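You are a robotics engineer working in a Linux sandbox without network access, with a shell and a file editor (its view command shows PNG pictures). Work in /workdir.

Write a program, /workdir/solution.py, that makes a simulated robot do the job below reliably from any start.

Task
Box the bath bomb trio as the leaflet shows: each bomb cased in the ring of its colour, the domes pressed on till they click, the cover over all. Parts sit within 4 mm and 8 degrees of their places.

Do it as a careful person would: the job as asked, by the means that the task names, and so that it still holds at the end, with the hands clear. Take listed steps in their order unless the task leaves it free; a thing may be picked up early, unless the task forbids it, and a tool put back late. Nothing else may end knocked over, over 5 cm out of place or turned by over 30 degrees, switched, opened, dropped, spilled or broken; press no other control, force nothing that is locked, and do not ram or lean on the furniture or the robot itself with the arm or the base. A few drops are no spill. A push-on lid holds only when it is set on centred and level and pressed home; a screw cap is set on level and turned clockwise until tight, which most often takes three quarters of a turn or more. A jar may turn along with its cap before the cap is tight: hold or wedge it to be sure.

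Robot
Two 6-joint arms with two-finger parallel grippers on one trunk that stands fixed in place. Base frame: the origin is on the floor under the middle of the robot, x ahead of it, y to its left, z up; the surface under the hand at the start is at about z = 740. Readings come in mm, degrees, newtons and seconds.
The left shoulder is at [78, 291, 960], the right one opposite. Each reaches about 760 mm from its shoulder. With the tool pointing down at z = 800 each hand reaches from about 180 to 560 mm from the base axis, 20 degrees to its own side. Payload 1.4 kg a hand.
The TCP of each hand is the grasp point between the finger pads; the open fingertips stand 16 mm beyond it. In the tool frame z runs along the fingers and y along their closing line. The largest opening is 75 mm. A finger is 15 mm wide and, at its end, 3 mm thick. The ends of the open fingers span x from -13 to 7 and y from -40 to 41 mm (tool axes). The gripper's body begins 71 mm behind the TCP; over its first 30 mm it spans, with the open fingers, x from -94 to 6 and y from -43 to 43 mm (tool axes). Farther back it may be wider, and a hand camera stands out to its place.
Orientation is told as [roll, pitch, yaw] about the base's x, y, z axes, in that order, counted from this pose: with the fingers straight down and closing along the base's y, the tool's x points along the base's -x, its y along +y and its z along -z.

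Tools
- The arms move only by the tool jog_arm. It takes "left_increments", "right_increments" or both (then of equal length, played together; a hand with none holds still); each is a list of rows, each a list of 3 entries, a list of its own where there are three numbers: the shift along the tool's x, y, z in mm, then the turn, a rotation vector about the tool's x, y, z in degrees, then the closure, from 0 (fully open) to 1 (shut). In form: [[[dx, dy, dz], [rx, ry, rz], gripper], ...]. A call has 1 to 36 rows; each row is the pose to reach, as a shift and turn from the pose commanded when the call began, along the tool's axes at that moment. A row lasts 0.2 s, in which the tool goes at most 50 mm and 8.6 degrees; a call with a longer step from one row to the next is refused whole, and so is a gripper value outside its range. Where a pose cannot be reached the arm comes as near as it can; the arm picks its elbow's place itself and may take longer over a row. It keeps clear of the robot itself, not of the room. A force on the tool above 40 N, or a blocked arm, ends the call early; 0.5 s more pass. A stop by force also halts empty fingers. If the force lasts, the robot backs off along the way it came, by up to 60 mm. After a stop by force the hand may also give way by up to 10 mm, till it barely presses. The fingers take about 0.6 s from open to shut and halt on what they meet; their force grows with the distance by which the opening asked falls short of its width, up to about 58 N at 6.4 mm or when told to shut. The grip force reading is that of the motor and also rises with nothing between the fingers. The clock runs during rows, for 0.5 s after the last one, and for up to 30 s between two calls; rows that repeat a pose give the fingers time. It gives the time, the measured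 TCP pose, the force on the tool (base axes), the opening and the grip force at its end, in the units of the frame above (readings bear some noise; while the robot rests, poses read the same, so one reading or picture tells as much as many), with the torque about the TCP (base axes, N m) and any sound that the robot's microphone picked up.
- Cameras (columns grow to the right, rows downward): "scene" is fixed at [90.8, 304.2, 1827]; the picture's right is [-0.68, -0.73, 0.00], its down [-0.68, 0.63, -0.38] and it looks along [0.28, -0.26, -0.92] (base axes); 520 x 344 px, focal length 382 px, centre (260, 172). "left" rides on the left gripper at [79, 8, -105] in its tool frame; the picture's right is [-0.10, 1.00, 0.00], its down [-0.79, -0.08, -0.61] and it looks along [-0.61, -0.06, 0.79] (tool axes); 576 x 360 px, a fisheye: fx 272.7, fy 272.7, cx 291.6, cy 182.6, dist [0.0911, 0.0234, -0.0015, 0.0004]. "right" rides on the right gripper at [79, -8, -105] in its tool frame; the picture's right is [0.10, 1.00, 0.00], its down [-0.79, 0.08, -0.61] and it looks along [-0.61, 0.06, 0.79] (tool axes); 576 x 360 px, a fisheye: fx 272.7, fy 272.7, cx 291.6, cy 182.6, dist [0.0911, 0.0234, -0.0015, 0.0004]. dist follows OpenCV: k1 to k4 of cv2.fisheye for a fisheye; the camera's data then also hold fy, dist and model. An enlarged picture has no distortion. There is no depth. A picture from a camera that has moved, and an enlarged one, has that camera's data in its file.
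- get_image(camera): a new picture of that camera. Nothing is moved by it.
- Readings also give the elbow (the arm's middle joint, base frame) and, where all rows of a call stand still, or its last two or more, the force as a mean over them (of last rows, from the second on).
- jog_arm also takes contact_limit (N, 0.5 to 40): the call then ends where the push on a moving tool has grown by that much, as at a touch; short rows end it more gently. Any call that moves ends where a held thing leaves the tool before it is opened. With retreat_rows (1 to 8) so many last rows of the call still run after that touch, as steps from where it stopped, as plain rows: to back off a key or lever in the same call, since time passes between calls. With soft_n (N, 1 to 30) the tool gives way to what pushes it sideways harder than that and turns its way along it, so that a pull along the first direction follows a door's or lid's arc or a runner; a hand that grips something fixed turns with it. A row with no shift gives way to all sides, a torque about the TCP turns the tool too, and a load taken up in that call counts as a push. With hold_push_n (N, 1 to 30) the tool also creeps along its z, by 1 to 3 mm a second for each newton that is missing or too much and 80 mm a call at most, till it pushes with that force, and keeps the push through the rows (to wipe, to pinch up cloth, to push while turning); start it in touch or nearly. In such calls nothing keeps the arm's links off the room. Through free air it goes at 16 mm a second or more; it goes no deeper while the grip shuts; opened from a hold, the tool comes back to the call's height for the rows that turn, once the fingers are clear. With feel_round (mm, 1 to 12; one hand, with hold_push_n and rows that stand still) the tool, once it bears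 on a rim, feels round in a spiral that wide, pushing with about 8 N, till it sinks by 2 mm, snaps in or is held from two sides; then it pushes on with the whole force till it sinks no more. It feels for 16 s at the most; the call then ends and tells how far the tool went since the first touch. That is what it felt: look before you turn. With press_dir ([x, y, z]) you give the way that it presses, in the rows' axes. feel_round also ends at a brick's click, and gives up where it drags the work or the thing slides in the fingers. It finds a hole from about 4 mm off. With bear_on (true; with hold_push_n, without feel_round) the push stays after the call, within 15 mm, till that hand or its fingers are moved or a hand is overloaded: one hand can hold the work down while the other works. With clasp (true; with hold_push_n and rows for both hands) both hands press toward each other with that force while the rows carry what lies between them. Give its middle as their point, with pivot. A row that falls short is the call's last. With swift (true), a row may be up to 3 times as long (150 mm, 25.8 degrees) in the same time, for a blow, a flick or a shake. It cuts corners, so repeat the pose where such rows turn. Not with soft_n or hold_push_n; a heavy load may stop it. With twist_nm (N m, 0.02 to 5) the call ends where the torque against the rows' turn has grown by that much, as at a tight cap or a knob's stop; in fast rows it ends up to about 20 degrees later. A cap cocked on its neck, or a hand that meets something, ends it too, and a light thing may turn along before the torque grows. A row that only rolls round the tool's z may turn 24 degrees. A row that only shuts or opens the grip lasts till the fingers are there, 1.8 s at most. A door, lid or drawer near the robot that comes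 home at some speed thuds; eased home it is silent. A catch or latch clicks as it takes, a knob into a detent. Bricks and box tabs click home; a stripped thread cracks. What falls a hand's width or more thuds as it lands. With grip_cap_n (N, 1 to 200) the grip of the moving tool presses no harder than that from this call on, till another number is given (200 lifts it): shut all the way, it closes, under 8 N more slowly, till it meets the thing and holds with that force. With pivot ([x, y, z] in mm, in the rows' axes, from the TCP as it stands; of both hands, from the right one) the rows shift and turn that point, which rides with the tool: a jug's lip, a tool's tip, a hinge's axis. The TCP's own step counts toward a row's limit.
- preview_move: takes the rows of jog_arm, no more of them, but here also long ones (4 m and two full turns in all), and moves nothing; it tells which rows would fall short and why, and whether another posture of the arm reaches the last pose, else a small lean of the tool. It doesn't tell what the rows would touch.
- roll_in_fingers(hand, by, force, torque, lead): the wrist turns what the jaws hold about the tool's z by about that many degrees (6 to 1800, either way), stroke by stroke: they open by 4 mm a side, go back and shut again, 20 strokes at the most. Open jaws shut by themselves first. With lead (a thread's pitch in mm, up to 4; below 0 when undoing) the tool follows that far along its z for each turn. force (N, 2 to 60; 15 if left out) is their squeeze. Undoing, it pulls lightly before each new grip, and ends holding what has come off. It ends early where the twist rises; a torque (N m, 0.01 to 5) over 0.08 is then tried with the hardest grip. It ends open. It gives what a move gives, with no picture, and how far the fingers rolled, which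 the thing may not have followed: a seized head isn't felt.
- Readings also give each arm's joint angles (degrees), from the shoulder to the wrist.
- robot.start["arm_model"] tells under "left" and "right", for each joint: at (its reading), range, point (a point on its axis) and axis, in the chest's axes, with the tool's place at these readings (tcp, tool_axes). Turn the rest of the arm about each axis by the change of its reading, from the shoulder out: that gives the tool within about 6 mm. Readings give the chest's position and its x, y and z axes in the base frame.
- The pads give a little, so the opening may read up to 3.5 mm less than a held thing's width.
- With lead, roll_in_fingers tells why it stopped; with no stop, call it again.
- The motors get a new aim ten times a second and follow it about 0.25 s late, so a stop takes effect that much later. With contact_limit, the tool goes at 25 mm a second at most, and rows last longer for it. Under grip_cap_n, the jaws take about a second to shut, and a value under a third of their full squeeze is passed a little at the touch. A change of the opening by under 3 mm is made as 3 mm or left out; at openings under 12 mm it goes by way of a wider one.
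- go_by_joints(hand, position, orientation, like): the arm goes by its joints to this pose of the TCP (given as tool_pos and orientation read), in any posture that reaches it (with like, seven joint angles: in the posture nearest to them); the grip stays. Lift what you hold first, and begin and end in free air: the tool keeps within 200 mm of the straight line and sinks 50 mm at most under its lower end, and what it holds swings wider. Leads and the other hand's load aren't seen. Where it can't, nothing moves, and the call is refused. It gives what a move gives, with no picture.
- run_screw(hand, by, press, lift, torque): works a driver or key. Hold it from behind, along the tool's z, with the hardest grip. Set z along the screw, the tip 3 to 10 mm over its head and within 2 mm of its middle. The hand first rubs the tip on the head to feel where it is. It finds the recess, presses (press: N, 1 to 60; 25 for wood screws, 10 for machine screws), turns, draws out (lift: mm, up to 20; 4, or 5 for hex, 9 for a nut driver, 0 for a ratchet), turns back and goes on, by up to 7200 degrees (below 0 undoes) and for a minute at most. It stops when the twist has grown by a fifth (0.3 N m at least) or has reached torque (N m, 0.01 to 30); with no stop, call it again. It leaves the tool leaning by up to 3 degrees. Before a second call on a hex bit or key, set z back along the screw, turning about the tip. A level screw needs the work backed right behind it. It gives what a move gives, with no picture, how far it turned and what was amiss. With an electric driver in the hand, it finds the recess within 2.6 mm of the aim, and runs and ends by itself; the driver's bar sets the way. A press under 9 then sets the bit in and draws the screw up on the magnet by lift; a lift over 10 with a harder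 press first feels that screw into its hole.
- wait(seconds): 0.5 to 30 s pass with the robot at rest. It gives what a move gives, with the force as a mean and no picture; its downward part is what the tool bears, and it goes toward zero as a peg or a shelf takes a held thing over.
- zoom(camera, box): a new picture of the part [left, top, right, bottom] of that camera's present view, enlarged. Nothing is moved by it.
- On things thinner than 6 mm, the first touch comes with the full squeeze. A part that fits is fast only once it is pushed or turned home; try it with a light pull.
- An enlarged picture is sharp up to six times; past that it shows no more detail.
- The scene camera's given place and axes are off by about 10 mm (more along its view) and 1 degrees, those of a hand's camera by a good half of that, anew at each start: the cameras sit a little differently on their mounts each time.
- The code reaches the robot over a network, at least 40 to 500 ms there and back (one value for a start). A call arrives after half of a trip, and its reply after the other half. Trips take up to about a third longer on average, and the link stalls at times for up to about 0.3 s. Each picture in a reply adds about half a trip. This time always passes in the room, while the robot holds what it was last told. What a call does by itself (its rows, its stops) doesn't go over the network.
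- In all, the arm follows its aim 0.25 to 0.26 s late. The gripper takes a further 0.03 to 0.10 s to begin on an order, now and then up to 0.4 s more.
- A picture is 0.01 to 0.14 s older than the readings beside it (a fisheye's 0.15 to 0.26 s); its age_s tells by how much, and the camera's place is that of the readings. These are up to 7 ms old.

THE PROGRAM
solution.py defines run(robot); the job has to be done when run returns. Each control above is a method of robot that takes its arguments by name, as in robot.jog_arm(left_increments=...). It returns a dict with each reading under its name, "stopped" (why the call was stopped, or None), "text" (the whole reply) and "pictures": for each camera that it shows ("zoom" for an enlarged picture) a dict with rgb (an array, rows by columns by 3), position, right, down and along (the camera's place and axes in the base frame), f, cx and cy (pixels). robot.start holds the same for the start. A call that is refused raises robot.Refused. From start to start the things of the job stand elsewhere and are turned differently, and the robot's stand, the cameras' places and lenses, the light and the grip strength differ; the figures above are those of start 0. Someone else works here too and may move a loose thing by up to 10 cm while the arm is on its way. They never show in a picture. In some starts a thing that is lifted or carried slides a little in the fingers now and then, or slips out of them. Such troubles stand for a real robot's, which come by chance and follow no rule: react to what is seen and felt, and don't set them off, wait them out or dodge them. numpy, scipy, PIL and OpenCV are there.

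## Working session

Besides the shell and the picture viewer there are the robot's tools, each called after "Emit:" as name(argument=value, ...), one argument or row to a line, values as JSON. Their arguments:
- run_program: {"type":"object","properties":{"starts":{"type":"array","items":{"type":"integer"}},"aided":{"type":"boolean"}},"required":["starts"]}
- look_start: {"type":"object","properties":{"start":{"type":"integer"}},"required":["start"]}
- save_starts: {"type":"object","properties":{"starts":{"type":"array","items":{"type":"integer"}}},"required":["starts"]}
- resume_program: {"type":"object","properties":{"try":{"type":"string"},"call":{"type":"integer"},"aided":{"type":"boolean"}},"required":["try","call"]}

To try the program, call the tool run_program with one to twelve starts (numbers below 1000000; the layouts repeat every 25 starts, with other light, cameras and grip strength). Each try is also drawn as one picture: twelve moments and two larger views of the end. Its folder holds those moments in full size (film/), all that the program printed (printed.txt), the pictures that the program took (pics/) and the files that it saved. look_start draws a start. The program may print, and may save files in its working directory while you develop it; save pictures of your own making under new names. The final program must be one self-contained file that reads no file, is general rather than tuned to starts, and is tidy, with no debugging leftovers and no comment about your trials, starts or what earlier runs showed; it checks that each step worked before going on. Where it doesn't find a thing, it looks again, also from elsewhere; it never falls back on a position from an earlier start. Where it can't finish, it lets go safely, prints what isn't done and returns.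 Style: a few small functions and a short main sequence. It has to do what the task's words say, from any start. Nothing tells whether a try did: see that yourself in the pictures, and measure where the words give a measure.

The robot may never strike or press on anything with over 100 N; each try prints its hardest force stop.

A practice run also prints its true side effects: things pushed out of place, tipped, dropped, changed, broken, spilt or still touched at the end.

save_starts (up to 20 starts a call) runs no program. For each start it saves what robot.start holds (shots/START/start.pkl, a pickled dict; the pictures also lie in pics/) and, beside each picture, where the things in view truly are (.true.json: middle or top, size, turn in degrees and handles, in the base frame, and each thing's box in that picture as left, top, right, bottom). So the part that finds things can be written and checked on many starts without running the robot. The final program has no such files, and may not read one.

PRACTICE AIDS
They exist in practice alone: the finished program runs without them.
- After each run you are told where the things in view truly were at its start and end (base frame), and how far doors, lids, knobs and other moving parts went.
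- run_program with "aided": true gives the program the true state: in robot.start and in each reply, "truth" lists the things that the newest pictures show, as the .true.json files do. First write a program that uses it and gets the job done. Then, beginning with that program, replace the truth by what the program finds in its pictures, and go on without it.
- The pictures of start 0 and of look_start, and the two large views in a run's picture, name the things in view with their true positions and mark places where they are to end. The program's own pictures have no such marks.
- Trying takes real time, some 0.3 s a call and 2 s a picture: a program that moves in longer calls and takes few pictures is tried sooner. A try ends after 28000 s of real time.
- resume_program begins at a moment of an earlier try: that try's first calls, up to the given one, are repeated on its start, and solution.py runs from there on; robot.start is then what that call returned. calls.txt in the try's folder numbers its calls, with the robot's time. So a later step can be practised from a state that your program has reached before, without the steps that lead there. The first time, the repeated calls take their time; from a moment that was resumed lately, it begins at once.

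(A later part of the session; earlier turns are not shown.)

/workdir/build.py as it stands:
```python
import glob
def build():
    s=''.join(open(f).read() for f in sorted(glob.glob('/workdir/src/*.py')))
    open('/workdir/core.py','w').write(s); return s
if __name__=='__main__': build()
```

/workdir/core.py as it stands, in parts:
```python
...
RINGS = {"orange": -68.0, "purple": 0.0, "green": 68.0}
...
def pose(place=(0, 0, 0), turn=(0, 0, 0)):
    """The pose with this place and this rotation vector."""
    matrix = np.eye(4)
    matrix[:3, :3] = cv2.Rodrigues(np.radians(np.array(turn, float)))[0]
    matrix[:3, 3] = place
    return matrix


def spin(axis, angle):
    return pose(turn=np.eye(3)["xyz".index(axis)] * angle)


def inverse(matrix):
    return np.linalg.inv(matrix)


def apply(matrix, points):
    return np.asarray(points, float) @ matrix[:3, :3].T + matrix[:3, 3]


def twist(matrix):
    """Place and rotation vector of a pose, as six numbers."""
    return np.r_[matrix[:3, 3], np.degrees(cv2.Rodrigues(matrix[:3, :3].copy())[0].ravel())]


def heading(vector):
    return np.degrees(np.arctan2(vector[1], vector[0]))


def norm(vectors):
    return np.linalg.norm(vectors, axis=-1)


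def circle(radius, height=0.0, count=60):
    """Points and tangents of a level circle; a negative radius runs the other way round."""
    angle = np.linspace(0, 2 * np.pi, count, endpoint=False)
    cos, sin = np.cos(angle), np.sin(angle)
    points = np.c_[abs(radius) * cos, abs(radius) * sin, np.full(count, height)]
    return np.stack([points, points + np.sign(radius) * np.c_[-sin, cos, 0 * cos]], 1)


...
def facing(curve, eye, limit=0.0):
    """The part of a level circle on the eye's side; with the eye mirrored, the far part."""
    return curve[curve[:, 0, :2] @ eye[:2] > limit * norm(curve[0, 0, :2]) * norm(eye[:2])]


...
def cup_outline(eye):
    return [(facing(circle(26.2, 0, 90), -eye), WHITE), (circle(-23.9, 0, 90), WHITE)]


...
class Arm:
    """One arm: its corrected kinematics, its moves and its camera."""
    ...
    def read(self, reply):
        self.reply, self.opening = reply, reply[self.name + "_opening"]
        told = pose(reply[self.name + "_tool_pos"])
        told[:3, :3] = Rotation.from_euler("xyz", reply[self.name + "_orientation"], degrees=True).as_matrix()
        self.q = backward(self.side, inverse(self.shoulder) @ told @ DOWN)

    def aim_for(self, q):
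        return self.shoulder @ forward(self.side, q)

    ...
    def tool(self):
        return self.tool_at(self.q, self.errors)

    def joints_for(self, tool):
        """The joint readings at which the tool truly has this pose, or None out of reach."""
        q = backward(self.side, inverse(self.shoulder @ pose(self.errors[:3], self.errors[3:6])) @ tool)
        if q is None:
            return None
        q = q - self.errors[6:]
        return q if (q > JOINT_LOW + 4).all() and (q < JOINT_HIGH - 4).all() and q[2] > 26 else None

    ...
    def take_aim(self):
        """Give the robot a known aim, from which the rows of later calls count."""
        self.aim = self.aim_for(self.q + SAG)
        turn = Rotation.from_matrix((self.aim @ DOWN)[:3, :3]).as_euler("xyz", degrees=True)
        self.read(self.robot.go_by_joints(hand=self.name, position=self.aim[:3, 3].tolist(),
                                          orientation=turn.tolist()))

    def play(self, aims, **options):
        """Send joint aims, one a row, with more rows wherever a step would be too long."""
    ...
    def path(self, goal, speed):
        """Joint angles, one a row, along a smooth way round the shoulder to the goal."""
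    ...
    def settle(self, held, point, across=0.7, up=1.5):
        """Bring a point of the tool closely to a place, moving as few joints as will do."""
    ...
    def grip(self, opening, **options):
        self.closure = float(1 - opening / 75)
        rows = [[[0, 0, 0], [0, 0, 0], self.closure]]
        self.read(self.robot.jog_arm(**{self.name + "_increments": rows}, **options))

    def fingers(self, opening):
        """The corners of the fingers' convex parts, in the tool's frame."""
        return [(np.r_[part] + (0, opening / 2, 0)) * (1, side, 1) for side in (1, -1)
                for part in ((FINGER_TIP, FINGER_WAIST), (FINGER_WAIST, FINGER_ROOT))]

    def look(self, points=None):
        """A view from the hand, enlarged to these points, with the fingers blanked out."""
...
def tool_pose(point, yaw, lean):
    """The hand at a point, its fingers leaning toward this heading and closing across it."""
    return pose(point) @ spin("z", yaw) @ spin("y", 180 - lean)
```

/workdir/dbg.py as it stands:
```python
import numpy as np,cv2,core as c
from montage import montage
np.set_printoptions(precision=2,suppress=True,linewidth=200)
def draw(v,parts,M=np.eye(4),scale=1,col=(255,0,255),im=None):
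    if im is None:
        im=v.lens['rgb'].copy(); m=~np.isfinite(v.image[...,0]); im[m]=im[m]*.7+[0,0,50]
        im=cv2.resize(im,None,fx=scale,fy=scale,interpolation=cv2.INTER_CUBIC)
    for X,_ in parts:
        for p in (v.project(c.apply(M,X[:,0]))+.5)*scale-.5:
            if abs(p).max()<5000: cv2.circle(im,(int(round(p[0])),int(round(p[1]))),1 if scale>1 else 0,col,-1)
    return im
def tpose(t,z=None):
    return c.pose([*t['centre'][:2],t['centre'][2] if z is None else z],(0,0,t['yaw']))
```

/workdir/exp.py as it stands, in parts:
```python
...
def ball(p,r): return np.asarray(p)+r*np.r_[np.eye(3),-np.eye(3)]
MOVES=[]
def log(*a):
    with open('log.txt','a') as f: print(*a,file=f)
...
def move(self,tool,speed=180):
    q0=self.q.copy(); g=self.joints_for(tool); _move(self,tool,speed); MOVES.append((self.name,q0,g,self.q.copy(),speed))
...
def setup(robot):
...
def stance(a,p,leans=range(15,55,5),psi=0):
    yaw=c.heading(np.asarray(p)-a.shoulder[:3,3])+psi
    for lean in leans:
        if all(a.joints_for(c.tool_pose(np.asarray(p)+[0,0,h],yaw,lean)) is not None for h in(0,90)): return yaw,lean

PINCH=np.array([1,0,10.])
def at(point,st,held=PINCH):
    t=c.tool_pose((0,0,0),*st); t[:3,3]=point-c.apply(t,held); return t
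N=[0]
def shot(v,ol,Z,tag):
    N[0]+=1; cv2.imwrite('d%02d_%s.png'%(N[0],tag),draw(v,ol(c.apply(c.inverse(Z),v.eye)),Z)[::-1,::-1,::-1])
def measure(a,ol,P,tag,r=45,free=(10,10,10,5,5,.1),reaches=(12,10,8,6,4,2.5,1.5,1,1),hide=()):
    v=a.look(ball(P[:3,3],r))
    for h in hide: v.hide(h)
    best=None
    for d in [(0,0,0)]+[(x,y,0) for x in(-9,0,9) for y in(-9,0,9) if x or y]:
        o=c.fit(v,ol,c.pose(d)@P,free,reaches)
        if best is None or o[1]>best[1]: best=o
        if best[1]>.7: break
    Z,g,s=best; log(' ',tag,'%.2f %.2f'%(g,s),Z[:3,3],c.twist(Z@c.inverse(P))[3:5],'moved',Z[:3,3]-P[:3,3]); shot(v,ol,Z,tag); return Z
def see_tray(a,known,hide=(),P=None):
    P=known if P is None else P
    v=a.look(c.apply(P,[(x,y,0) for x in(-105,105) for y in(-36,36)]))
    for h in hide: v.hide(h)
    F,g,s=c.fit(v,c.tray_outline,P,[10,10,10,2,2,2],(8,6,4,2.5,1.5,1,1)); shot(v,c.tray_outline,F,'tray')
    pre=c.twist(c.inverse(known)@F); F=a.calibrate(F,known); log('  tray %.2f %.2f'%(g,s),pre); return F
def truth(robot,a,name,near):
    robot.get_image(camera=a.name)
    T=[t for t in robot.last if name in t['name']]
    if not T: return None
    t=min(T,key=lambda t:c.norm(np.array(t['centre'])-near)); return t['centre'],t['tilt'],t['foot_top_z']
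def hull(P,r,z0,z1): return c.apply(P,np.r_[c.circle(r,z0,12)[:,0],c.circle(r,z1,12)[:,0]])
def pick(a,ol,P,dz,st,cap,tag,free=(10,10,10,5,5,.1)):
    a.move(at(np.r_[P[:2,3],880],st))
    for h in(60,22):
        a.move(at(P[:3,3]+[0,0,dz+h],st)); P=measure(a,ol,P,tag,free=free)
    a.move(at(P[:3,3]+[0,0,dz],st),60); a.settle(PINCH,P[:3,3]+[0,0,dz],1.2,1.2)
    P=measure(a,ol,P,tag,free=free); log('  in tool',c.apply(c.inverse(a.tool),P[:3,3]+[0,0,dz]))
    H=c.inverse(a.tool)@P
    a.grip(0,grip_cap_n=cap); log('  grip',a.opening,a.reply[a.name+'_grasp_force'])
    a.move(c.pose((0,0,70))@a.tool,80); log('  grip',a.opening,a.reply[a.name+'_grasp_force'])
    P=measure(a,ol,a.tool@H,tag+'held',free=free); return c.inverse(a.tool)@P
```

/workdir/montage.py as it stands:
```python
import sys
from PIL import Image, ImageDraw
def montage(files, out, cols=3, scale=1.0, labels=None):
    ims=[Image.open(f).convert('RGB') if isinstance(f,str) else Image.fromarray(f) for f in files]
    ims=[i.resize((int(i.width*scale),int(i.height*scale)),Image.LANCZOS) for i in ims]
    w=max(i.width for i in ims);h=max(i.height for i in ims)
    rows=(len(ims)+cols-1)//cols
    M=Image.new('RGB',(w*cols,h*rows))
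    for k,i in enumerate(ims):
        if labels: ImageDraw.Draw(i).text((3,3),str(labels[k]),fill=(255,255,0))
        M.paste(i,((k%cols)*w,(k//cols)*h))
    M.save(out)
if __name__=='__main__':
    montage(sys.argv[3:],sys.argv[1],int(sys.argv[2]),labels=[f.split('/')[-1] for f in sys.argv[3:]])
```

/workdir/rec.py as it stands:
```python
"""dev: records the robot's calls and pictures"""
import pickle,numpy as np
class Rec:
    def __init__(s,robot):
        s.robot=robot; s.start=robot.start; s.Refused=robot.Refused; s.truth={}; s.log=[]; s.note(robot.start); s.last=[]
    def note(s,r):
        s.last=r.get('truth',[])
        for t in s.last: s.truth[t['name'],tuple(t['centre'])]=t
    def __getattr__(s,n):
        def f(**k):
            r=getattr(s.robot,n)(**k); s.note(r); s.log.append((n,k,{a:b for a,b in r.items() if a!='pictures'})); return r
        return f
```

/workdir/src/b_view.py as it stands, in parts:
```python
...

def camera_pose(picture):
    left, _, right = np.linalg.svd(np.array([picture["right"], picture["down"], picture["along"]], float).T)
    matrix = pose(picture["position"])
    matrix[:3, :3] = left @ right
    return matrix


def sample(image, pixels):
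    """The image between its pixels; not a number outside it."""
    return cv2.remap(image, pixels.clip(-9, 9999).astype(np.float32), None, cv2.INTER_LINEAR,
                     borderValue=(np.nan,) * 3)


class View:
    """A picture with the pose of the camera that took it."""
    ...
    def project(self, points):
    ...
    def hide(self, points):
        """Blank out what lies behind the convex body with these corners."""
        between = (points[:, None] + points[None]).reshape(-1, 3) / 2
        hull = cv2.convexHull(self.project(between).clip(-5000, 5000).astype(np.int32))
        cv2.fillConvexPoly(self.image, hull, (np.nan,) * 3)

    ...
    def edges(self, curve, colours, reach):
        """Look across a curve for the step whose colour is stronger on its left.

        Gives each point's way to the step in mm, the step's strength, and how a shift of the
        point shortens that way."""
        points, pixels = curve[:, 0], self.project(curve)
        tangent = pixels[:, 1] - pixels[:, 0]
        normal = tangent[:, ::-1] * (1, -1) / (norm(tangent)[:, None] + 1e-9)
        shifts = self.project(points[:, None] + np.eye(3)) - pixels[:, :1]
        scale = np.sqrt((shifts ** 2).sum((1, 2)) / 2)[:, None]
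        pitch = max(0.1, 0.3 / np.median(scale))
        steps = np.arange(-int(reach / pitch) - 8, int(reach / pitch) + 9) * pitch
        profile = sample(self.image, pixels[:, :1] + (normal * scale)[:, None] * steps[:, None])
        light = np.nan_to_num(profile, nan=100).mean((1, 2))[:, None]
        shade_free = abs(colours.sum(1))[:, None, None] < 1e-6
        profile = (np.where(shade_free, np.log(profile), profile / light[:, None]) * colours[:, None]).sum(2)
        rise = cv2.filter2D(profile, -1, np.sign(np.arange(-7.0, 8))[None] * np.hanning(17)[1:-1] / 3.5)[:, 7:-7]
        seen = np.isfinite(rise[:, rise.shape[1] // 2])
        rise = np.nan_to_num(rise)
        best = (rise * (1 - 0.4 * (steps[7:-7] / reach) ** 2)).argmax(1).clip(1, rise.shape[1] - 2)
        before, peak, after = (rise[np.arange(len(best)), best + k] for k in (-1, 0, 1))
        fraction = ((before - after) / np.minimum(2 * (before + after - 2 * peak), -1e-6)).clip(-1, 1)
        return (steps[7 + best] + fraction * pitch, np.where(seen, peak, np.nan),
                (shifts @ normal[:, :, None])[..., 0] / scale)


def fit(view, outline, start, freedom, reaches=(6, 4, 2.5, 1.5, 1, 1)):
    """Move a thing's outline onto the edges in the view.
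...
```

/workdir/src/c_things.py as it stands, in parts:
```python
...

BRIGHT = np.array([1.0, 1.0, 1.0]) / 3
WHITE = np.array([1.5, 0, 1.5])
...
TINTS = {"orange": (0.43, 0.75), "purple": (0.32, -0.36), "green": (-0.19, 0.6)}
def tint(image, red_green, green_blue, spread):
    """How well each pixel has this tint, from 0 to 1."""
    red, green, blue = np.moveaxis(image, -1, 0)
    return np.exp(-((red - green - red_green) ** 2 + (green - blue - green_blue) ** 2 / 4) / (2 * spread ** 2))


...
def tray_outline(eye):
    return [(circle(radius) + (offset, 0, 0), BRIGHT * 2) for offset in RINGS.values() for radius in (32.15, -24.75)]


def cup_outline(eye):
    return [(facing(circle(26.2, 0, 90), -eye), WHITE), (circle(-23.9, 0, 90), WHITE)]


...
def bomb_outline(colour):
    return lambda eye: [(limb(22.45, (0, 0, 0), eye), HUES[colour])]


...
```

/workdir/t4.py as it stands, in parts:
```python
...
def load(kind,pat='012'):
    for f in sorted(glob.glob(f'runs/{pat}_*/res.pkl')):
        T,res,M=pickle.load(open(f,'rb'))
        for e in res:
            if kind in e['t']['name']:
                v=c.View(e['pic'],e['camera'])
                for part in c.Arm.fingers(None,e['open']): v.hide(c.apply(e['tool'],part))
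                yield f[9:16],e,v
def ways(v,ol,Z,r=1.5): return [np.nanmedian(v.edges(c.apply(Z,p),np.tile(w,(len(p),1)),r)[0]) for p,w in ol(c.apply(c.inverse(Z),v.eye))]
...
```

View /workdir/v/a.png

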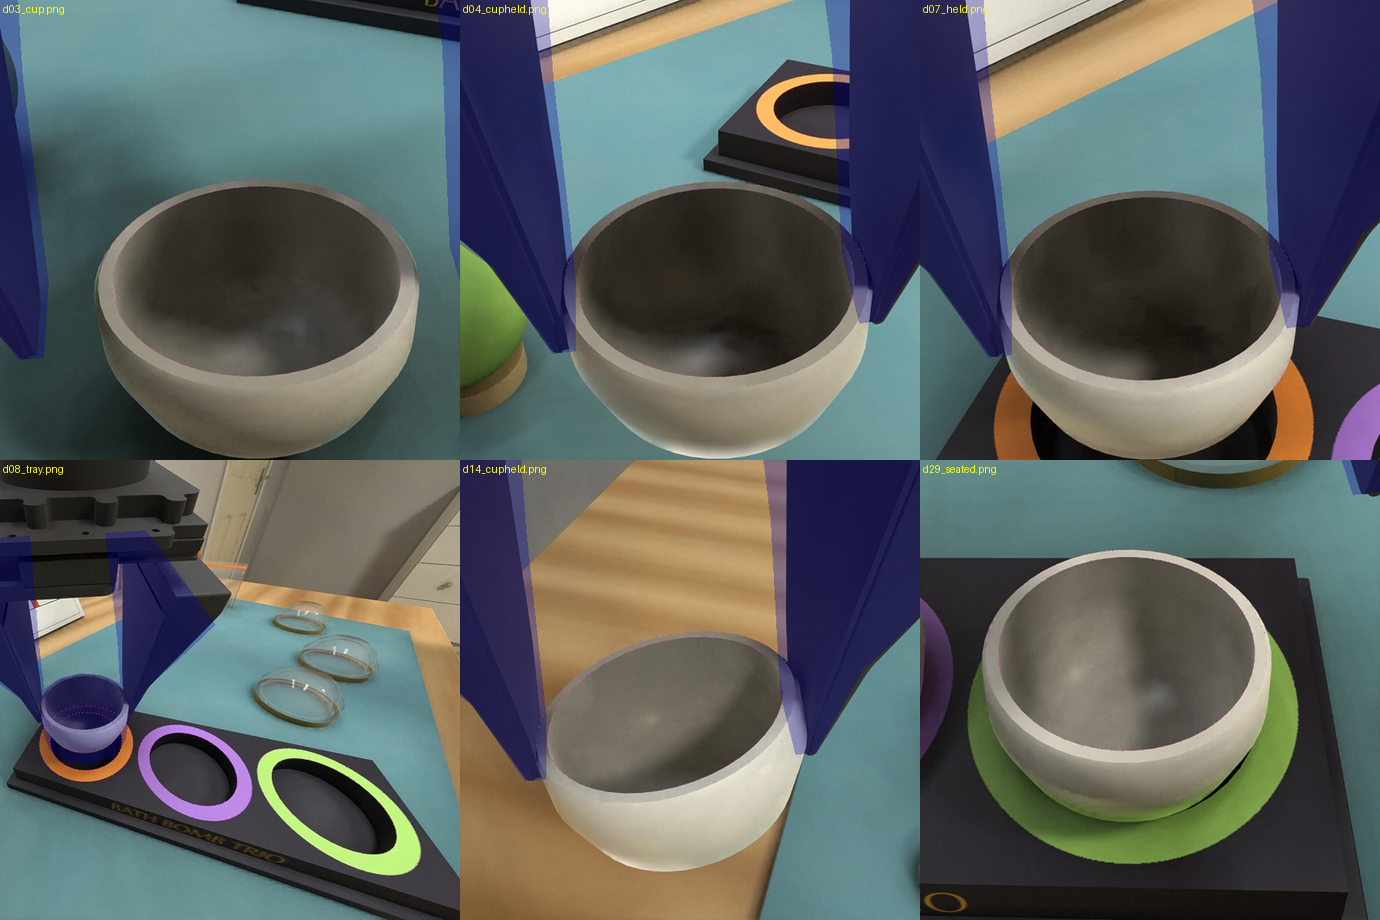

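```bash
cd /workdir && cat > t6.py <<'E'
from t4 import *
cup=lambda e:[(c.facing(c.circle(25.7,0,90),-e),c.WHITE),(c.circle(-23.4,0,90),c.WHITE)]
ims=[]
for n,e,v in load('cup'):
    if 'start7' not in n or e['t']['centre'][0]>600: continue
    P=c.pose([*e['t']['centre'][:2],774]); Z,g,s=c.fit(v,cup,P,[10,10,10,5,5,.1],(10,8,6,4,2.5,1.5,1,1))
    I=np.log(v.image); m=np.nan_to_num(I[...,0]-I[...,1],nan=1).astype(np.float32); o=[]
    for z in range(0,-29,-2):
        for r in np.arange(30,5,-.05):
            u=c.sample(m,v.project(c.apply(Z,c.circle(r,z,180)[:,:1])))
            if (u<-.05).sum()<6: break
        o.append(r)
    print('%.2f'%g,Z[2,3].round(1),np.array(ways(v,cup,Z)),np.array(o).round(1))
E
python3 t6.py
```

```text
0.94 788.0 [-0.02 -0.02] [25.8 26.6 26.7 26.7 26.6 26.5 25.8 24.9 23.9 23.  22.  21.  20.1 19.1 18.1]
0.96 787.2 [ 0.01 -0.  ] [25.7 26.6 26.6 26.6 26.6 26.5 25.8 25.  24.2 22.9 21.7 20.5 19.3 18.  16.8]
0.99 774.6 [-0.02 -0.  ] [25.7 26.5 26.5 26.5 26.5 26.3 25.7 24.9 24.  23.  22.1 21.  20.  19.  18. ]
0.98 774.4 [0.01 0.  ] [25.6 26.5 26.5 26.5 26.5 26.4 25.7 24.9 24.  22.9 21.7 20.5 19.3 18.1 16.9]
```

```bash
cd /workdir && python3 - <<'E'
p='src/b_view.py'; s=open(p).read()
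a=s.index("        light = np.nan_to_num"); b=s.index("        seen = np.isfinite(rise")
s=s[:a]+'''        light = np.nan_to_num(profile, nan=100).mean((1, 2), keepdims=True)
        hue_only = abs(colours.sum(1))[:, None, None] < 1e-6
        rise = cv2.filter2D(np.where(hue_only, np.log(profile), profile / light), -1, STEP)[:, 7:-7]
        rise = (rise * colours[:, None, :3]).sum(2) + norm(rise) * colours[:, 3:]
'''+s[b:]
s=s.replace('''def camera_pose(''','''STEP = np.sign(np.arange(-7.0, 8))[None] * np.hanning(17)[1:-1] / 3.5


def camera_pose(''')
open(p,'w').write(s)
p='src/c_things.py'; s=open(p).read()
a=s.index("BRIGHT ="); b=s.index("TINTS =")
s=s[:a]+'''# What marks an edge: the weights of a step in red, green and blue, and of a step of any kind.
BRIGHT = np.array([0.7, 0.7, 0.7, 0])
ANY = np.array([0, 0, 0, 2.5])
GOLD = np.array([1.5, 1.5, -3, 0])
HUES = {"orange": np.array([2.5, -1, -1.5, 0]), "purple": np.array([1.5, -3, 1.5, 0]),
        "green": np.array([-0.5, 2.5, -2, 0])}
'''+s[b:]
s=s.replace("BRIGHT * 2","BRIGHT")
s=s.replace("[(facing(circle(26.2, 0, 90), -eye), WHITE), (circle(-23.9, 0, 90), WHITE)]","[(facing(circle(25.7, 0, 90), -eye, 0.3), ANY), (circle(-23.4, 0, 90), BRIGHT + ANY / 2),\n            (facing(circle(25.7, 0, 45), eye, 0.3), ANY * 1.5)]")
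open(p,'w').write(s)
p='exp.py'; s=open(p).read()
a=s.index("def measure("); b=s.index("def see_tray")
s=s[:a]+'''DATA=[]
def measure(a,ol,P,tag,r=45,free=(10,10,10,5,5,.1),reaches=(5,4,2.5,1.5,1,1),hide=(),far=1):
    v=a.look(ball(P[:3,3],r))
    for h in hide: v.hide(h)
    DATA.append(dict(tag=tag,pic=v.lens,camera=v.camera,P=P,tool=a.tool,open=a.opening,hide=hide,truth=a.robot.last))
    best=None
    for d in sorted([(x,y,z) for x in(-10,-5,0,5,10) for y in(-10,-5,0,5,10) for z in (-3,0,3)],key=c.norm):
        o=c.fit(v,ol,c.pose(np.array(d)*far)@P,free,reaches)
        if best is None or o[1]>best[1]: best=o
        if best[1]>.85: break
    Z,g,s=best; log(' ',N[0]+1,tag,'%.2f %.2f'%(g,s),Z[:3,3],'tilt',Z[:2,2]*57.3,'moved',Z[:3,3]-P[:3,3]); shot(v,ol,Z,tag); return Z
'''+s[b:]
s=s.replace("    F,g,s=c.fit(v,c.tray_outline,P,[10","    DATA.append(dict(tag='tray',pic=v.lens,camera=v.camera,P=P,tool=a.tool,open=a.opening,hide=hide,truth=a.robot.last))\n    F,g,s=c.fit(v,c.tray_outline,P,[10")
s=s.replace("log('  tray %.2f","log(' ',N[0],'tray %.2f")
a=s.index("def pick(")
s=s[:a]+'''def frame(P,yaw):
    z=P[:3,2]; x=c.spin('z',yaw)[:3,0]; y=np.cross(z,x); y/=c.norm(y); M=P.copy(); M[:3,0]=np.cross(y,z); M[:3,1]=y; return M
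def pick(a,ol,P,dz,st,cap,tag,free=(10,10,10,5,5,.1)):
    a.move(at(np.r_[P[:2,3],880],st))
    def grasp(h): return c.pose((0,0,h))@frame(P,st[0])@at([0,0,dz],(0,st[1]))
    for h in(60,22):
        a.move(grasp(h)); P=measure(a,ol,P,tag,free=free)
    a.move(grasp(0),60); a.settle(PINCH,c.apply(P,[0,0,dz]),1.2,1.2)
    P=measure(a,ol,P,tag,free=free,far=.3); log('  in tool',c.apply(c.inverse(a.tool)@P,[0,0,dz]))
    H=c.inverse(a.tool)@frame(P,st[0])
    a.grip(0,grip_cap_n=cap)
    a.move(c.pose((0,0,75))@a.tool,80); log('  grip',a.opening,a.reply[a.name+'_grasp_force'])
    P=measure(a,ol,a.tool@H,tag+'held',free=free,far=.3); return c.inverse(a.tool)@P
def bring(a,H,ol,tag,tray,col,z,yaw,hides,body,hs=(55,25),free=(10,10,10,5,5,.1)):
    F=tray
    def goal(h): return frame(F@c.pose((c.RINGS[col],0,z+h)),yaw)@c.inverse(H)
    a.move(goal(75))
    for h in hs:
        a.move(goal(h)); H=c.inverse(a.tool)@measure(a,ol,a.tool@H,tag+'held',free=free,far=.3)
        F=see_tray(a,tray,hides+[hull(a.tool@H,*body)])
    return goal,H,F
def filled(tray,col,top):
    R=tray@c.pose((c.RINGS[col],0,0))
    return c.apply(R,np.concatenate([c.circle(r,z,16)[:,0] for r,z in {'cup':((25.5,0),(27.5,7),(27.5,17)),'bomb':((25.5,0),(27.5,7),(27.5,17),(17,31),(6,37)),'dome':((25.5,0),(30.3,10),(30.3,20),(20,37),(8,44))}[top]]))
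def save(A,*x): pickle.dump(([(a.errors,a.doubt,a.mount,a.aim,a.closure) for a in A],x),open('state.pkl','wb'))
def restore(robot,f):
    S,x=pickle.load(open(f,'rb')); A=[]
    r=robot.wait(seconds=.5)
    for h,s in zip(c.SIDE,S):
        robot.start={**r,'pictures':robot.get_image(camera=h)['pictures']}
        a=c.Arm(robot,h); a.errors,a.doubt,a.mount,a.aim,a.closure=s; A.append(a)
    return A,x
def best_yaw(a,ring,tray,lean):
    rad=c.heading(ring-a.shoulder[:3,3]); ax=c.heading(tray[:3,0])
    for psi in(0,15,-15,30,-30,45,-45,60,-60):
        if abs(np.sin(np.radians(rad+psi-ax)))<.75 and stance(a,ring+[0,0,10],[lean],psi): return rad+psi
    return rad
'''
open(p,'w').write(s)
E
python3 build.py; cat > solution.py <<'E'
import sys; sys.path.insert(0,'/workdir')
from exp import *
def run(robot):
    robot=Rec(robot); A,tray,T=setup(robot); a=A[0]; state={}
    hides=lambda:[filled(tray,k,v) for k,v in state.items()]
    try:
      for t,col in zip([t for t in T if 'cup' in t['name']],c.RINGS):
        P=c.pose([*t['centre'][:2],t['centre'][2]+14]); ring=c.apply(tray,(c.RINGS[col],0,0))
        lean=max(stance(a,P[:3,3])[1],stance(a,ring)[1]); st=stance(a,P[:3,3],[lean]); log('cup',t['centre'],t['tilt'],st)
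        H=pick(a,c.cup_outline,P,-4,st,15,'cup')
        goal,H,F=bring(a,H,c.cup_outline,'cup',tray,col,16,best_yaw(a,ring,tray,lean),hides(),(28,1,-26)); ring=c.apply(F,(c.RINGS[col],0,0))
        a.move(goal(5),60); a.settle(H[:3,3],ring+[0,0,21]); a.move(goal(-1),30); log('  at',c.apply(a.tool,H[:3,3])-ring,truth(robot,a,'cup',ring))
        a.grip(64); a.move(c.pose((0,0,50))@a.tool,60); a.grip(75); state[col]='cup'
        Z=measure(a,c.cup_outline,c.pose(ring+[0,0,16]),'seated',far=.3); F=see_tray(a,tray,hides()); log('  rel',c.twist(c.inverse(F)@Z)[:3],truth(robot,a,'cup',ring))
        a.move(c.pose((0,0,50))@a.tool)
      for t in [t for t in T if t['name']=='small bath bomb']:
        P=c.pose(t['centre']); st=stance(a,P[:3,3]); a.move(at(np.r_[P[:2,3],880],st)); v=a.look(ball(P[:3,3],45))
        rgb=np.log(c.sample(v.image,v.project(P[None,None,:3,3])))[0,0]; col=max(c.TINTS,key=lambda k:c.tint(rgb,*c.TINTS[k],.3)); ring=c.apply(tray,(c.RINGS[col],0,0)); log('bomb',col,t['centre'])
        ol=c.bomb_outline(col); free=(10,10,10,.01,.01,.01); lean=stance(a,ring)[1]
        H=pick(a,ol,P,1,st,15,'bomb',free); H=c.inverse(at([0,0,0],(0,lean),H[:3,3]))
        goal,H,F=bring(a,H,ol,'bomb',tray,col,25,best_yaw(a,ring,tray,lean),hides(),(23,15,-20),free=free); ring=c.apply(F,(c.RINGS[col],0,0))
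        a.move(goal(0),50); a.settle(H[:3,3],ring+[0,0,25]); log('  at',c.apply(a.tool,H[:3,3])-ring,truth(robot,a,'small',ring))
        a.grip(58); a.move(c.pose((0,0,50))@a.tool,60); a.grip(75); state[col]='bomb'
        Z=measure(a,ol,c.pose(ring+[0,0,14]),'seated',free=free,far=.3); F=see_tray(a,tray,hides()); log('  rel',c.twist(c.inverse(F)@Z)[:3],truth(robot,a,'small',ring),truth(robot,a,'cup',ring))
        a.move(c.pose((0,0,50))@a.tool)
      a.move(c.tool_pose((250,450,1000),0,0)); save(A,tray,T)
    finally: pickle.dump((T,robot.log,DATA,MOVES),open('res.pkl','wb'))
E
```

```text
(no output)
```

Emit:
run_program(
  starts=[0],
  aided=true,
)

```text
start 0: the program ran to its end; ended at 420 s after 241 calls; force stops 0; side effects: none; picture: runs/015_start0/film.png
truly, at the start (base frame, mm): gift tray middle [363.0, -28.0, 755.0], turned -154.0 degrees; case cup middle [295.0, 159.0, 760.0], turned 153.0 degrees; small bath bomb middle [576.0, 327.0, 762.0], turned 104.0 degrees; case cup middle [345.0, 434.0, 757.0], turned 153.0 degrees; small bath bomb middle [444.0, 347.0, 768.0], turned 59.0 degrees; case cup middle [309.0, 319.0, 760.0], turned 38.0 degrees; small bath bomb middle [399.0, 180.0, 772.0], turned -90.0 degrees; ribboned cover middle [552.0, -366.0, 788.0], turned -170.0 degrees; case dome middle [327.0, -163.0, 762.0], turned 105.0 degrees; case dome middle [307.0, -260.0, 762.0], turned 80.0 degrees; case dome middle [352.0, -363.0, 762.0], turned 115.0 degrees; bath bomb board middle [399.0, -10.0, 747.0], turned -90.0 degrees; bath bomb leaflet middle [697.0, 21.0, 873.0], turned -85.0 degrees
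truly, at the end (base frame, mm): gift tray middle [363.0, -28.0, 755.0], turned -154.0 degrees; case cup middle [423.0, 3.0, 766.0], turned 176.0 degrees; small bath bomb middle [424.0, 2.0, 778.0], turned 92.0 degrees; case cup middle [362.0, -27.0, 766.0], turned 115.0 degrees; small bath bomb middle [363.0, -28.0, 778.0], turned 35.0 degrees; case cup middle [300.0, -57.0, 766.0], turned 25.0 degrees; small bath bomb middle [301.0, -58.0, 778.0], turned -82.0 degrees; ribboned cover middle [552.0, -366.0, 788.0], turned -170.0 degrees; case dome middle [327.0, -163.0, 762.0], turned 105.0 degrees; case dome middle [307.0, -260.0, 762.0], turned 80.0 degrees; case dome middle [352.0, -363.0, 762.0], turned 115.0 degrees
```

```bash
cd /workdir && tail -n +13 runs/015_start0/log.txt
```

```text
cup [295.0, 159.0, 760.0] 0 (np.float64(-30.96375653207352), 15)
  1 cup 0.94 1.00 [292.73 158.78 774.3 ] tilt [ 0.03 -0.51] moved [-2.27 -0.22  0.3 ]
  2 cup 0.95 1.00 [292.42 158.56 774.16] tilt [ 0.04 -0.39] moved [-0.31 -0.22 -0.15]
  3 cup 0.89 1.00 [292.51 158.6  774.03] tilt [-0.05 -0.36] moved [ 0.09  0.04 -0.13]
  in tool [0.82 0.2  9.71]
  grip 49.8 12.7
  4 cupheld 0.95 0.86 [296.55 155.8  845.48] tilt [-1.94  1.25] moved [ 3.43 -2.74 -3.84]
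  5 cupheld 0.89 0.86 [422.55   4.12 832.  ] tilt [ 0.37 -0.56] moved [-0.07  0.05  0.09]
  6 tray 1.00 0.63 [ 1.25  0.91  0.14 -0.19 -0.01  0.05]
  7 cupheld 0.93 0.86 [422.75   2.71 801.33] tilt [ 0.6  -0.69] moved [-0.01 -0.    0.01]
  8 tray 1.00 0.59 [ 0.85  0.18  0.33 -0.13  0.11  0.01]
  at [-0.24 -0.73 15.7 ] ([420.0, 2.0, 771.0], 2, [755.0, 786.0])
  9 seated 0.92 1.00 [422.74   2.07 781.65] tilt [ 8.12 -0.78] moved [-1.    0.49  1.37]
  10 tray 1.00 0.53 [-0.04 -0.29  0.23 -0.28 -0.04 -0.07]
  rel [-66.84  -0.83  17.54] ([421.0, 2.0, 768.0], 8, [750.0, 785.0])
cup [345.0, 434.0, 757.0] 14 (np.float64(25.18175714984179), 15)
  11 cup 0.97 1.00 [342.76 443.68 776.64] tilt [-0.43 12.1 ] moved [-2.24  9.68  5.64]
  12 cup 0.84 1.00 [341.55 444.5  776.91] tilt [-0.53 12.1 ] moved [-1.21  0.83  0.27]
  13 cup 0.85 1.00 [341.97 444.39 776.7 ] tilt [-0.49 11.99] moved [ 0.42 -0.11 -0.21]
  in tool [0.77 0.41 9.51]
  grip 49.6 13.2
  14 cupheld 0.85 0.86 [347.11 445.92 846.98] tilt [-2.97 11.52] moved [ 4.38  0.37 -3.81]
  15 cupheld 0.91 0.87 [361.29 -26.26 830.84] tilt [ 0.58 -0.61] moved [-0.02 -0.01 -0.04]
  16 tray 1.00 0.56 [ 1.28  0.26 -0.12  0.16  0.01 -0.05]
  17 cupheld 0.89 0.85 [360.31 -26.92 802.69] tilt [ 0.18 -0.27] moved [-0.07  0.05  0.1 ]
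  18 tray 1.00 0.51 [ 0.97  0.21 -0.23  0.09  0.07 -0.  ]
  at [ 1.36 -1.14 15.42] ([360.0, -28.0, 770.0], 2, [755.0, 785.0])
  19 seated 0.94 1.00 [361.39 -28.65 780.06] tilt [ 0.07 -0.02] moved [-1.16 -0.31  0.21]
  20 tray 1.00 0.48 [ 0.27  0.19  0.11  0.09 -0.01  0.  ]
  rel [ 1.57 -0.2  16.  ] ([362.0, -28.0, 766.0], 0, [752.0, 780.0])
cup [309.0, 319.0, 760.0] 0 (np.float64(4.363511391661926), 15)
  21 cup 0.90 1.00 [307.   321.02 776.6 ] tilt [-0.17 -0.7 ] moved [-2.    2.02  2.6 ]
  22 cup 0.89 1.00 [306.64 321.27 776.36] tilt [-0.13 -0.8 ] moved [-0.36  0.24 -0.23]
  23 cup 0.86 1.00 [306.63 321.81 775.95] tilt [-0.22 -0.73] moved [-0.01  0.54 -0.41]
  in tool [0.98 0.34 9.75]
  grip 49.8 13.0
  24 cupheld 0.86 0.86 [312.77 321.32 846.74] tilt [-2.78 -0.85] moved [ 4.54 -0.3  -4.02]
  25 cupheld 0.86 0.86 [300.22 -54.75 830.95] tilt [ 0.42 -0.7 ] moved [-0.01 -0.   -0.02]
  26 tray 1.00 0.29 [ 1.32  0.6  -0.36  0.02 -0.19 -0.05]
  27 cupheld 0.90 0.86 [300.09 -55.25 800.06] tilt [ 0.44 -0.47] moved [ 0.03 -0.02 -0.02]
  28 tray 1.00 0.21 [ 0.57  0.15 -0.52 -0.08 -0.06  0.  ]
  at [ 0.7  -0.93 15.7 ] ([298.0, -57.0, 770.0], 2, [755.0, 785.0])
  29 seated 0.93 1.00 [300.17 -58.4  780.07] tilt [ 0.06 -0.15] moved [-1.48 -0.36  0.33]
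  30 tray 1.00 0.24 [ 0.26  0.24 -0.13 -0.02  0.08  0.07]
  rel [69.61 -0.44 16.24] ([300.0, -57.0, 766.0], 0, [752.0, 780.0])
bomb orange [576.0, 327.0, 762.0]
  31 bomb 0.92 1.00 [574.19 330.83 763.62] tilt [0. 0.] moved [-1.81  3.83  1.62]
  32 bomb 0.92 1.00 [573.76 331.49 763.74] tilt [0. 0.] moved [-0.43  0.66  0.12]
  33 bomb 0.87 1.00 [573.43 331.08 763.29] tilt [-0.  0.] moved [-0.33 -0.41 -0.45]
  in tool [ 1.69  0.33 10.13]
  grip 44.0 11.9
  34 bombheld 1.00 0.73 [573.01 330.68 834.61] tilt [0.4  0.01] moved [-0.05 -0.44 -0.35]
  35 bombheld 1.00 0.73 [422.25   3.14 840.58] tilt [ 0.57 -0.46] moved [-0.01 -0.01  0.02]
  36 tray 1.00 0.19 [-0.81 -0.41  0.41 -0.6   0.01 -0.05]
  37 bombheld 1.00 0.72 [421.84   4.03 809.66] tilt [ 0.96 -1.12] moved [-0.11 -0.03  0.02]
  38 tray 1.00 0.23 [-0.61 -0.11  0.5  -0.48 -0.26 -0.07]
  at [-0.37  0.95 23.26] ([424.0, 2.0, 788.0], 1, [765.0, 811.0])
  39 seated 0.72 1.00 [423.9    2.78 778.79] tilt [0. 0.] moved [-0.58  0.84  0.76]
  40 tray 1.00 0.19 [-0.54  0.1   0.25 -0.61 -0.21  0.05]
  rel [-67.84  -1.18  14.83] ([424.0, 2.0, 778.0], 1, [755.0, 801.0]) ([423.0, 3.0, 766.0], 0, [752.0, 780.0])
bomb purple [444.0, 347.0, 768.0]
  41 bomb 1.00 1.00 [441.19 348.49 767.84] tilt [0. 0.] moved [-2.81  1.49 -0.16]
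  42 bomb 1.00 1.00 [440.85 348.76 767.69] tilt [0. 0.] moved [-0.34  0.27 -0.16]
  43 bomb 1.00 1.00 [440.28 348.55 767.41] tilt [-0.  0.] moved [-0.57 -0.21 -0.28]
  in tool [ 0.98 -0.11  9.24]
  grip 44.0 10.6
  44 bombheld 1.00 0.70 [440.   348.09 840.24] tilt [0.2  0.02] moved [ 0.37  0.02 -0.33]
  45 bombheld 0.98 0.70 [361.22 -25.52 839.19] tilt [ 0.63 -0.58] moved [-0.02  0.02 -0.02]
  46 tray 1.00 0.21 [-0.    0.19 -0.    0.32  0.23  0.03]
  47 bombheld 1.00 0.70 [360.52 -25.48 810.46] tilt [ 0.32 -0.4 ] moved [-0.09  0.06  0.09]
  48 tray 1.00 0.23 [ 0.34 -0.02 -0.01  0.21  0.23  0.02]
  at [-0.18  0.13 23.55] ([363.0, -28.0, 788.0], 0, [766.0, 811.0])
  49 seated 0.75 1.00 [362.88 -27.55 778.21] tilt [ 0. -0.] moved [0.1  0.52 0.24]
  50 tray 1.00 0.23 [-0.44 -0.13 -0.41  0.16  0.2   0.15]
  rel [ 0.09 -0.34 14.47] ([363.0, -28.0, 778.0], 0, [756.0, 801.0]) ([362.0, -27.0, 766.0], 0, [752.0, 780.0])
bomb green [399.0, 180.0, 772.0]
  51 bomb 0.98 1.00 [397.89 181.16 772.07] tilt [-0.  0.] moved [-1.11  1.16  0.07]
  52 bomb 0.92 1.00 [397.19 181.03 772.16] tilt [-0.  0.] moved [-0.69 -0.13  0.09]
  53 bomb 0.92 1.00 [397.02 180.89 771.59] tilt [-0.  0.] moved [-0.17 -0.14 -0.57]
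  in tool [ 0.6  -0.02 10.09]
  grip 44.0 11.2
  54 bombheld 1.00 0.70 [396.58 181.32 844.67] tilt [ 0.24 -0.19] moved [ 0.1  -0.12 -0.26]
  55 bombheld 1.00 0.70 [299.26 -55.37 839.57] tilt [ 0.46 -0.62] moved [-0.05  0.03  0.02]
  56 tray 1.00 0.20 [ 1.11  0.3  -0.42  0.13  0.01 -0.02]
  57 bombheld 1.00 0.70 [299.89 -55.33 809.54] tilt [ 0.34 -0.64] moved [-0.02 -0.03  0.  ]
  58 tray 1.00 0.20 [-0.03 -0.24 -0.19  0.06  0.08  0.1 ]
  at [ 0.17 -0.59 23.62] ([301.0, -58.0, 788.0], 0, [765.0, 810.0])
  59 seated 0.75 1.00 [301.75 -58.7  777.94] tilt [ 0. -0.] moved [-0.12 -0.92  0.13]
  60 tray 1.00 0.24 [-0.06  0.12 -0.3   0.07  0.09  0.03]
  rel [68.52  0.65 14.21] ([301.0, -58.0, 778.0], 0, [756.0, 801.0]) ([300.0, -57.0, 766.0], 0, [752.0, 780.0])
```

```bash
cd /workdir && cat >> dbg.py <<'E'
def view_of(e):
    v=c.View(e['pic'],e['camera'])
    for part in c.Arm.fingers(None,e['open']): v.hide(c.apply(e['tool'],part))
    for h in e['hide']: v.hide(h)
    return v
def ways(v,ol,Z,r=1.5): return np.array([np.nanmedian(v.edges(c.apply(Z,p),np.tile(w,(len(p),1)),r)[0]) for p,w in ol(c.apply(c.inverse(Z),v.eye))])
E
python3 - <<'E'
from dbg import *
import pickle
D=pickle.load(open('runs/015_start0/res.pkl','rb'))[2]
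for i in(3,13,23):
    e=D[i]; v=view_of(e); P=e['P']
    for sx,sy in((1,1),(1,.96),(1.02,.96),(1.04,.96),(1,.95)):
        ol=lambda eye:[(p*[sx,sy,1],w) for p,w in c.cup_outline(eye)]
        Z,g,s=c.fit(v,ol,P,(10,10,10,5,5,.1),(3,2,1.5,1,1,1,1)); print(i,e['open'],sx,sy,'%.2f'%g,c.twist(c.inverse(P)@Z)[:5],ways(v,ol,Z))
E
```

```text
3 49.8 1 1 0.95 [ 4.35 -0.58 -3.85 -0.29 -2.24] [0.03 0.01 0.02]
3 49.8 1 0.96 0.94 [ 0.33 -0.28 -0.21 -0.45 -0.19] [0.02 0.   0.04]
3 49.8 1.02 0.96 0.94 [ 0.47 -0.27 -0.23 -0.51  0.75] [0.02 0.   0.06]
3 49.8 1.04 0.96 0.94 [ 0.59 -0.26 -0.24 -0.57  1.65] [0.01 0.   0.84]
3 49.8 1 0.95 0.93 [-0.66 -0.2   0.69 -0.48  0.3 ] [0.02 0.   0.05]
13 49.6 1 1 0.85 [ 4.42 -0.77 -3.69 -0.6  -2.33] [0.04 0.01 1.6 ]
13 49.6 1 0.96 0.84 [ 0.37 -0.43 -0.07 -0.74 -0.28] [0.03 0.01 1.6 ]
13 49.6 1.02 0.96 0.84 [ 0.5  -0.42 -0.09 -0.81  0.66] [0.02 0.01 1.6 ]
13 49.6 1.04 0.96 0.84 [ 0.61 -0.42 -0.08 -0.89  1.55] [0.02 0.01 1.54]
13 49.6 1 0.95 0.84 [-0.64 -0.35  0.84 -0.78  0.22] [0.03 0.01 1.6 ]
23 49.8 1 1 0.86 [ 4.47 -0.69 -4.07 -0.06 -2.26] [0.03 0.01 1.6 ]
23 49.8 1 0.96 0.86 [ 0.46 -0.41 -0.43 -0.21 -0.22] [0.03 0.01 1.6 ]
23 49.8 1.02 0.96 0.85 [ 0.62 -0.4  -0.49 -0.28  0.7 ] [0.01 0.01 1.6 ]
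23 49.8 1.04 0.96 0.85 [ 0.76 -0.4  -0.51 -0.34  1.59] [0.01 0.01 1.6 ]
23 49.8 1 0.95 0.86 [-0.55 -0.34  0.47 -0.25  0.28] [0.02 0.01 1.6 ]
```

```bash
cd /workdir && cat >> exp.py <<'E'
def squashed(a,ol,width):
    return lambda eye:[(p*[1,min(1,1-.69*(width-a.opening)/width),1],w) for p,w in ol(eye)]
def say(a,tag):
    r=a.reply; log('  ',tag,r['stopped'],r.get(a.name+'_force'),[k for k in r if not k.startswith(('left','right','time','text','pictures','truth','stopped','chest'))],[l for l in r['text'].split('\n') if not l.startswith(('left_','right_','time','chest'))])
E
cat > solution.py <<'E'
import sys; sys.path.insert(0,'/workdir')
from exp import *
def run(robot):
    robot=Rec(robot); A,(tray,T)=restore(robot,'/workdir/runs/015_start0/state.pkl'); a=A[1]; state={k:'bomb' for k in c.RINGS}
    hides=lambda:[filled(tray,k,v) for k,v in state.items()]
    try:
      for i,(t,col) in enumerate(zip([t for t in T if 'dome' in t['name']],c.RINGS)):
        P=c.pose([*t['centre'][:2],746]); ring=c.apply(tray,(c.RINGS[col],0,0))
        lean=max(stance(a,P[:3,3])[1],stance(a,ring)[1]); st=stance(a,P[:3,3],[lean]); log('dome',t['centre'],t['tilt'],st)
        H=pick(a,c.dome_outline,P,8.5,st,15,'dome'); log(truth(robot,a,'dome',a.tool[:3,3]))
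        goal,H,F=bring(a,H,c.dome_outline,'dome',tray,col,11,best_yaw(a,ring,tray,lean),hides(),(30,0,20),hs=(60,35)); ring=c.apply(F,(c.RINGS[col],0,0))
        a.move(goal(10),60); a.settle(H[:3,3],ring+[0,0,21]); log('  at',c.apply(a.tool,H[:3,3])-ring,truth(robot,a,'dome',ring),truth(robot,a,'cup',ring))
        for h in (3,-1,-5):
            a.move(goal(h),30); say(a,h); log('  at',c.apply(a.tool,H[:3,3])-ring,truth(robot,a,'dome',ring),truth(robot,a,'cup',ring))
        for f in (5,10,20):
            a.read(robot.jog_arm(right_increments=[[[0,0,0],[0,0,0],1]]*10,hold_push_n=f,press_dir=(a.tool[:3,:3].T@[0,0,-1]).tolist())); say(a,f); log('  at',c.apply(a.tool,H[:3,3])-ring,truth(robot,a,'dome',ring),truth(robot,a,'cup',ring))
            measure(a,c.dome_outline,a.tool@H,'pressed',far=.3)
            if 'click' in a.reply['text']: break
        a.grip(70); a.aim=a.aim_for(a.q); a.play([a.joints_for(c.pose((0,0,h))@a.tool) for h in(10,20,30,40,50,60)]); a.take_aim(); a.grip(75); state[col]='dome'
        Z=measure(a,c.dome_outline,c.pose(ring+[0,0,11]),'seated',far=.3); F=see_tray(a,tray,hides()); log('  rel',c.twist(c.inverse(F)@Z)[:3],truth(robot,a,'dome',ring),truth(robot,a,'cup',ring))
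        a.move(c.pose((0,0,50))@a.tool)
        if i==0: break
      a.move(c.tool_pose((250,-450,1000),0,0)); save(A,tray,T)
    finally: pickle.dump((T,robot.log,DATA,MOVES),open('res.pkl','wb'))
E
```

```text
(no output)
```

Emit:
resume_program(
  try="015_start0",
  call=241,
  aided=true,
)

```text
start 0: the program ran to its end; ended at 506 s after 56 calls; force stops 0; side effects: none; picture: runs/016_start0/film.png
truly, at the start (base frame, mm): gift tray middle [363.0, -28.0, 755.0], turned -154.0 degrees; case cup middle [295.0, 159.0, 760.0], turned 153.0 degrees; small bath bomb middle [576.0, 327.0, 762.0], turned 104.0 degrees; case cup middle [345.0, 434.0, 757.0], turned 153.0 degrees; small bath bomb middle [444.0, 347.0, 768.0], turned 59.0 degrees; case cup middle [309.0, 319.0, 760.0], turned 38.0 degrees; small bath bomb middle [399.0, 180.0, 772.0], turned -90.0 degrees; ribboned cover middle [552.0, -366.0, 788.0], turned -170.0 degrees; case dome middle [327.0, -163.0, 762.0], turned 105.0 degrees; case dome middle [307.0, -260.0, 762.0], turned 80.0 degrees; case dome middle [352.0, -363.0, 762.0], turned 115.0 degrees; bath bomb board middle [399.0, -10.0, 747.0], turned -90.0 degrees; bath bomb leaflet middle [697.0, 21.0, 873.0], turned -85.0 degrees
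truly, at the end (base frame, mm): gift tray middle [364.0, -27.0, 755.0], turned -155.0 degrees; case cup middle [427.0, 3.0, 766.0], turned 174.0 degrees; small bath bomb middle [426.0, 3.0, 778.0], turned 90.0 degrees; case cup middle [363.0, -26.0, 766.0], turned 115.0 degrees; small bath bomb middle [363.0, -26.0, 778.0], turned 34.0 degrees; case cup middle [301.0, -56.0, 766.0], turned 25.0 degrees; small bath bomb middle [301.0, -56.0, 778.0], turned -78.0 degrees; ribboned cover middle [552.0, -366.0, 788.0], turned -170.0 degrees; case dome middle [427.0, 3.0, 791.0], turned 115.0 degrees; case dome middle [307.0, -260.0, 762.0], turned 80.0 degrees; case dome middle [352.0, -363.0, 762.0], turned 115.0 degrees
```

```bash
cd /workdir && cat runs/016*/log.txt
```

```text
dome [327.0, -163.0, 762.0] 0 (np.float64(27.162749996692813), 15)
  1 dome 0.76 1.00 [ 327.24 -163.69  748.93] tilt [-0.2   0.37] moved [ 0.24 -0.69  2.93]
  2 dome 0.85 1.00 [ 326.99 -163.97  748.63] tilt [-0.25  0.35] moved [-0.25 -0.28 -0.29]
  3 dome 0.77 1.00 [ 327.19 -164.1   748.45] tilt [-0.16  0.27] moved [ 0.19 -0.13 -0.18]
  in tool [ 0.34 -0.28 10.06]
  grip 54.5 10.7
  4 domeheld 0.83 0.92 [ 330.34 -162.28  818.58] tilt [-2.14 -0.12] moved [ 4.1   2.96 -4.33]
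([326.0, -164.0, 837.0], 1, [821.0, 853.0])
  5 domeheld 0.79 0.92 [424.08   1.   833.11] tilt [0.18 0.23] moved [-0.05 -0.01  0.11]
  6 tray 1.00 0.14 [-0.36 -1.28  0.55 -0.07  0.46  0.01]
  7 domeheld 0.77 0.92 [422.77   0.46 807.05] tilt [1.78 1.94] moved [ 0.01 -0.08 -0.56]
  8 tray 1.00 0.14 [ 0.28 -0.32  0.18  0.01  0.11  0.06]
  at [-0.33 -0.55 19.66] ([421.0, -1.0, 802.0], 2, [785.0, 819.0]) ([423.0, 1.0, 766.0], 0, [752.0, 780.0])
   3 None [1.3, 2.8, 0.2] [] ["right joints allow a turn about the tool's z of: [110.0, -120.0]"]
  at [ 0.24  0.26 14.15] ([422.0, 0.0, 797.0], 2, [780.0, 814.0]) ([423.0, 1.0, 766.0], 0, [752.0, 780.0])
   -1 None [-0.5, -0.8, 0.4] [] ["right joints allow a turn about the tool's z of: [110.0, -120.0]"]
  at [ 2.85  2.19 12.49] ([424.0, 2.0, 795.0], 1, [779.0, 812.0]) ([424.0, 2.0, 767.0], 5, [750.0, 784.0])
   -5 None [-1.8, -1.1, 0.3] [] ["right joints allow a turn about the tool's z of: [110.0, -120.0]"]
  at [2.4  2.65 8.45] ([424.0, 2.0, 791.0], 1, [775.0, 808.0]) ([424.0, 2.0, 766.0], 1, [751.0, 781.0])
   5 None [0.9, 1.0, 8.3] [] ["right joints allow a turn about the tool's z of: [110.0, -120.0]"]
  at [4.22 3.64 7.31] ([426.0, 3.0, 791.0], 1, [775.0, 807.0]) ([425.0, 3.0, 766.0], 1, [752.0, 780.0])
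  9 pressed 0.67 0.91 [424.14   1.61 776.21] tilt [1.01 0.46] moved [-3.95 -3.95  4.68]
   10 None [-1.4, -0.2, 12.1] [] ["right joints allow a turn about the tool's z of: [110.0, -120.0]"]
  at [5.2  3.87 6.55] ([426.0, 4.0, 791.0], 0, [775.0, 807.0]) ([426.0, 3.0, 766.0], 0, [752.0, 780.0])
  10 pressed 0.65 0.92 [425.09   1.8  775.47] tilt [0.71 0.27] moved [-3.98 -3.99  4.71]
   20 None [-4.4, -3.1, 20.3] [] ["right joints allow a turn about the tool's z of: [110.0, -120.0]"]
  at [6.34 4.81 4.7 ] ([427.0, 5.0, 791.0], 1, [774.0, 807.0]) ([427.0, 4.0, 766.0], 0, [752.0, 780.0])
  11 pressed 0.65 0.89 [426.19   2.6  773.97] tilt [-0.14  0.74] moved [-4.02 -4.13  5.06]
  12 seated 0.65 1.00 [426.63   1.59 777.  ] tilt [-0.02  0.05] moved [ 2.76 -0.33  1.79]
  13 tray 1.00 0.17 [-1.77  0.96 -0.31  0.13  0.35 -0.4 ]
  rel [-69.33   0.5   12.91] ([427.0, 3.0, 791.0], 0, [775.0, 807.0]) ([427.0, 3.0, 766.0], 0, [752.0, 780.0])
```

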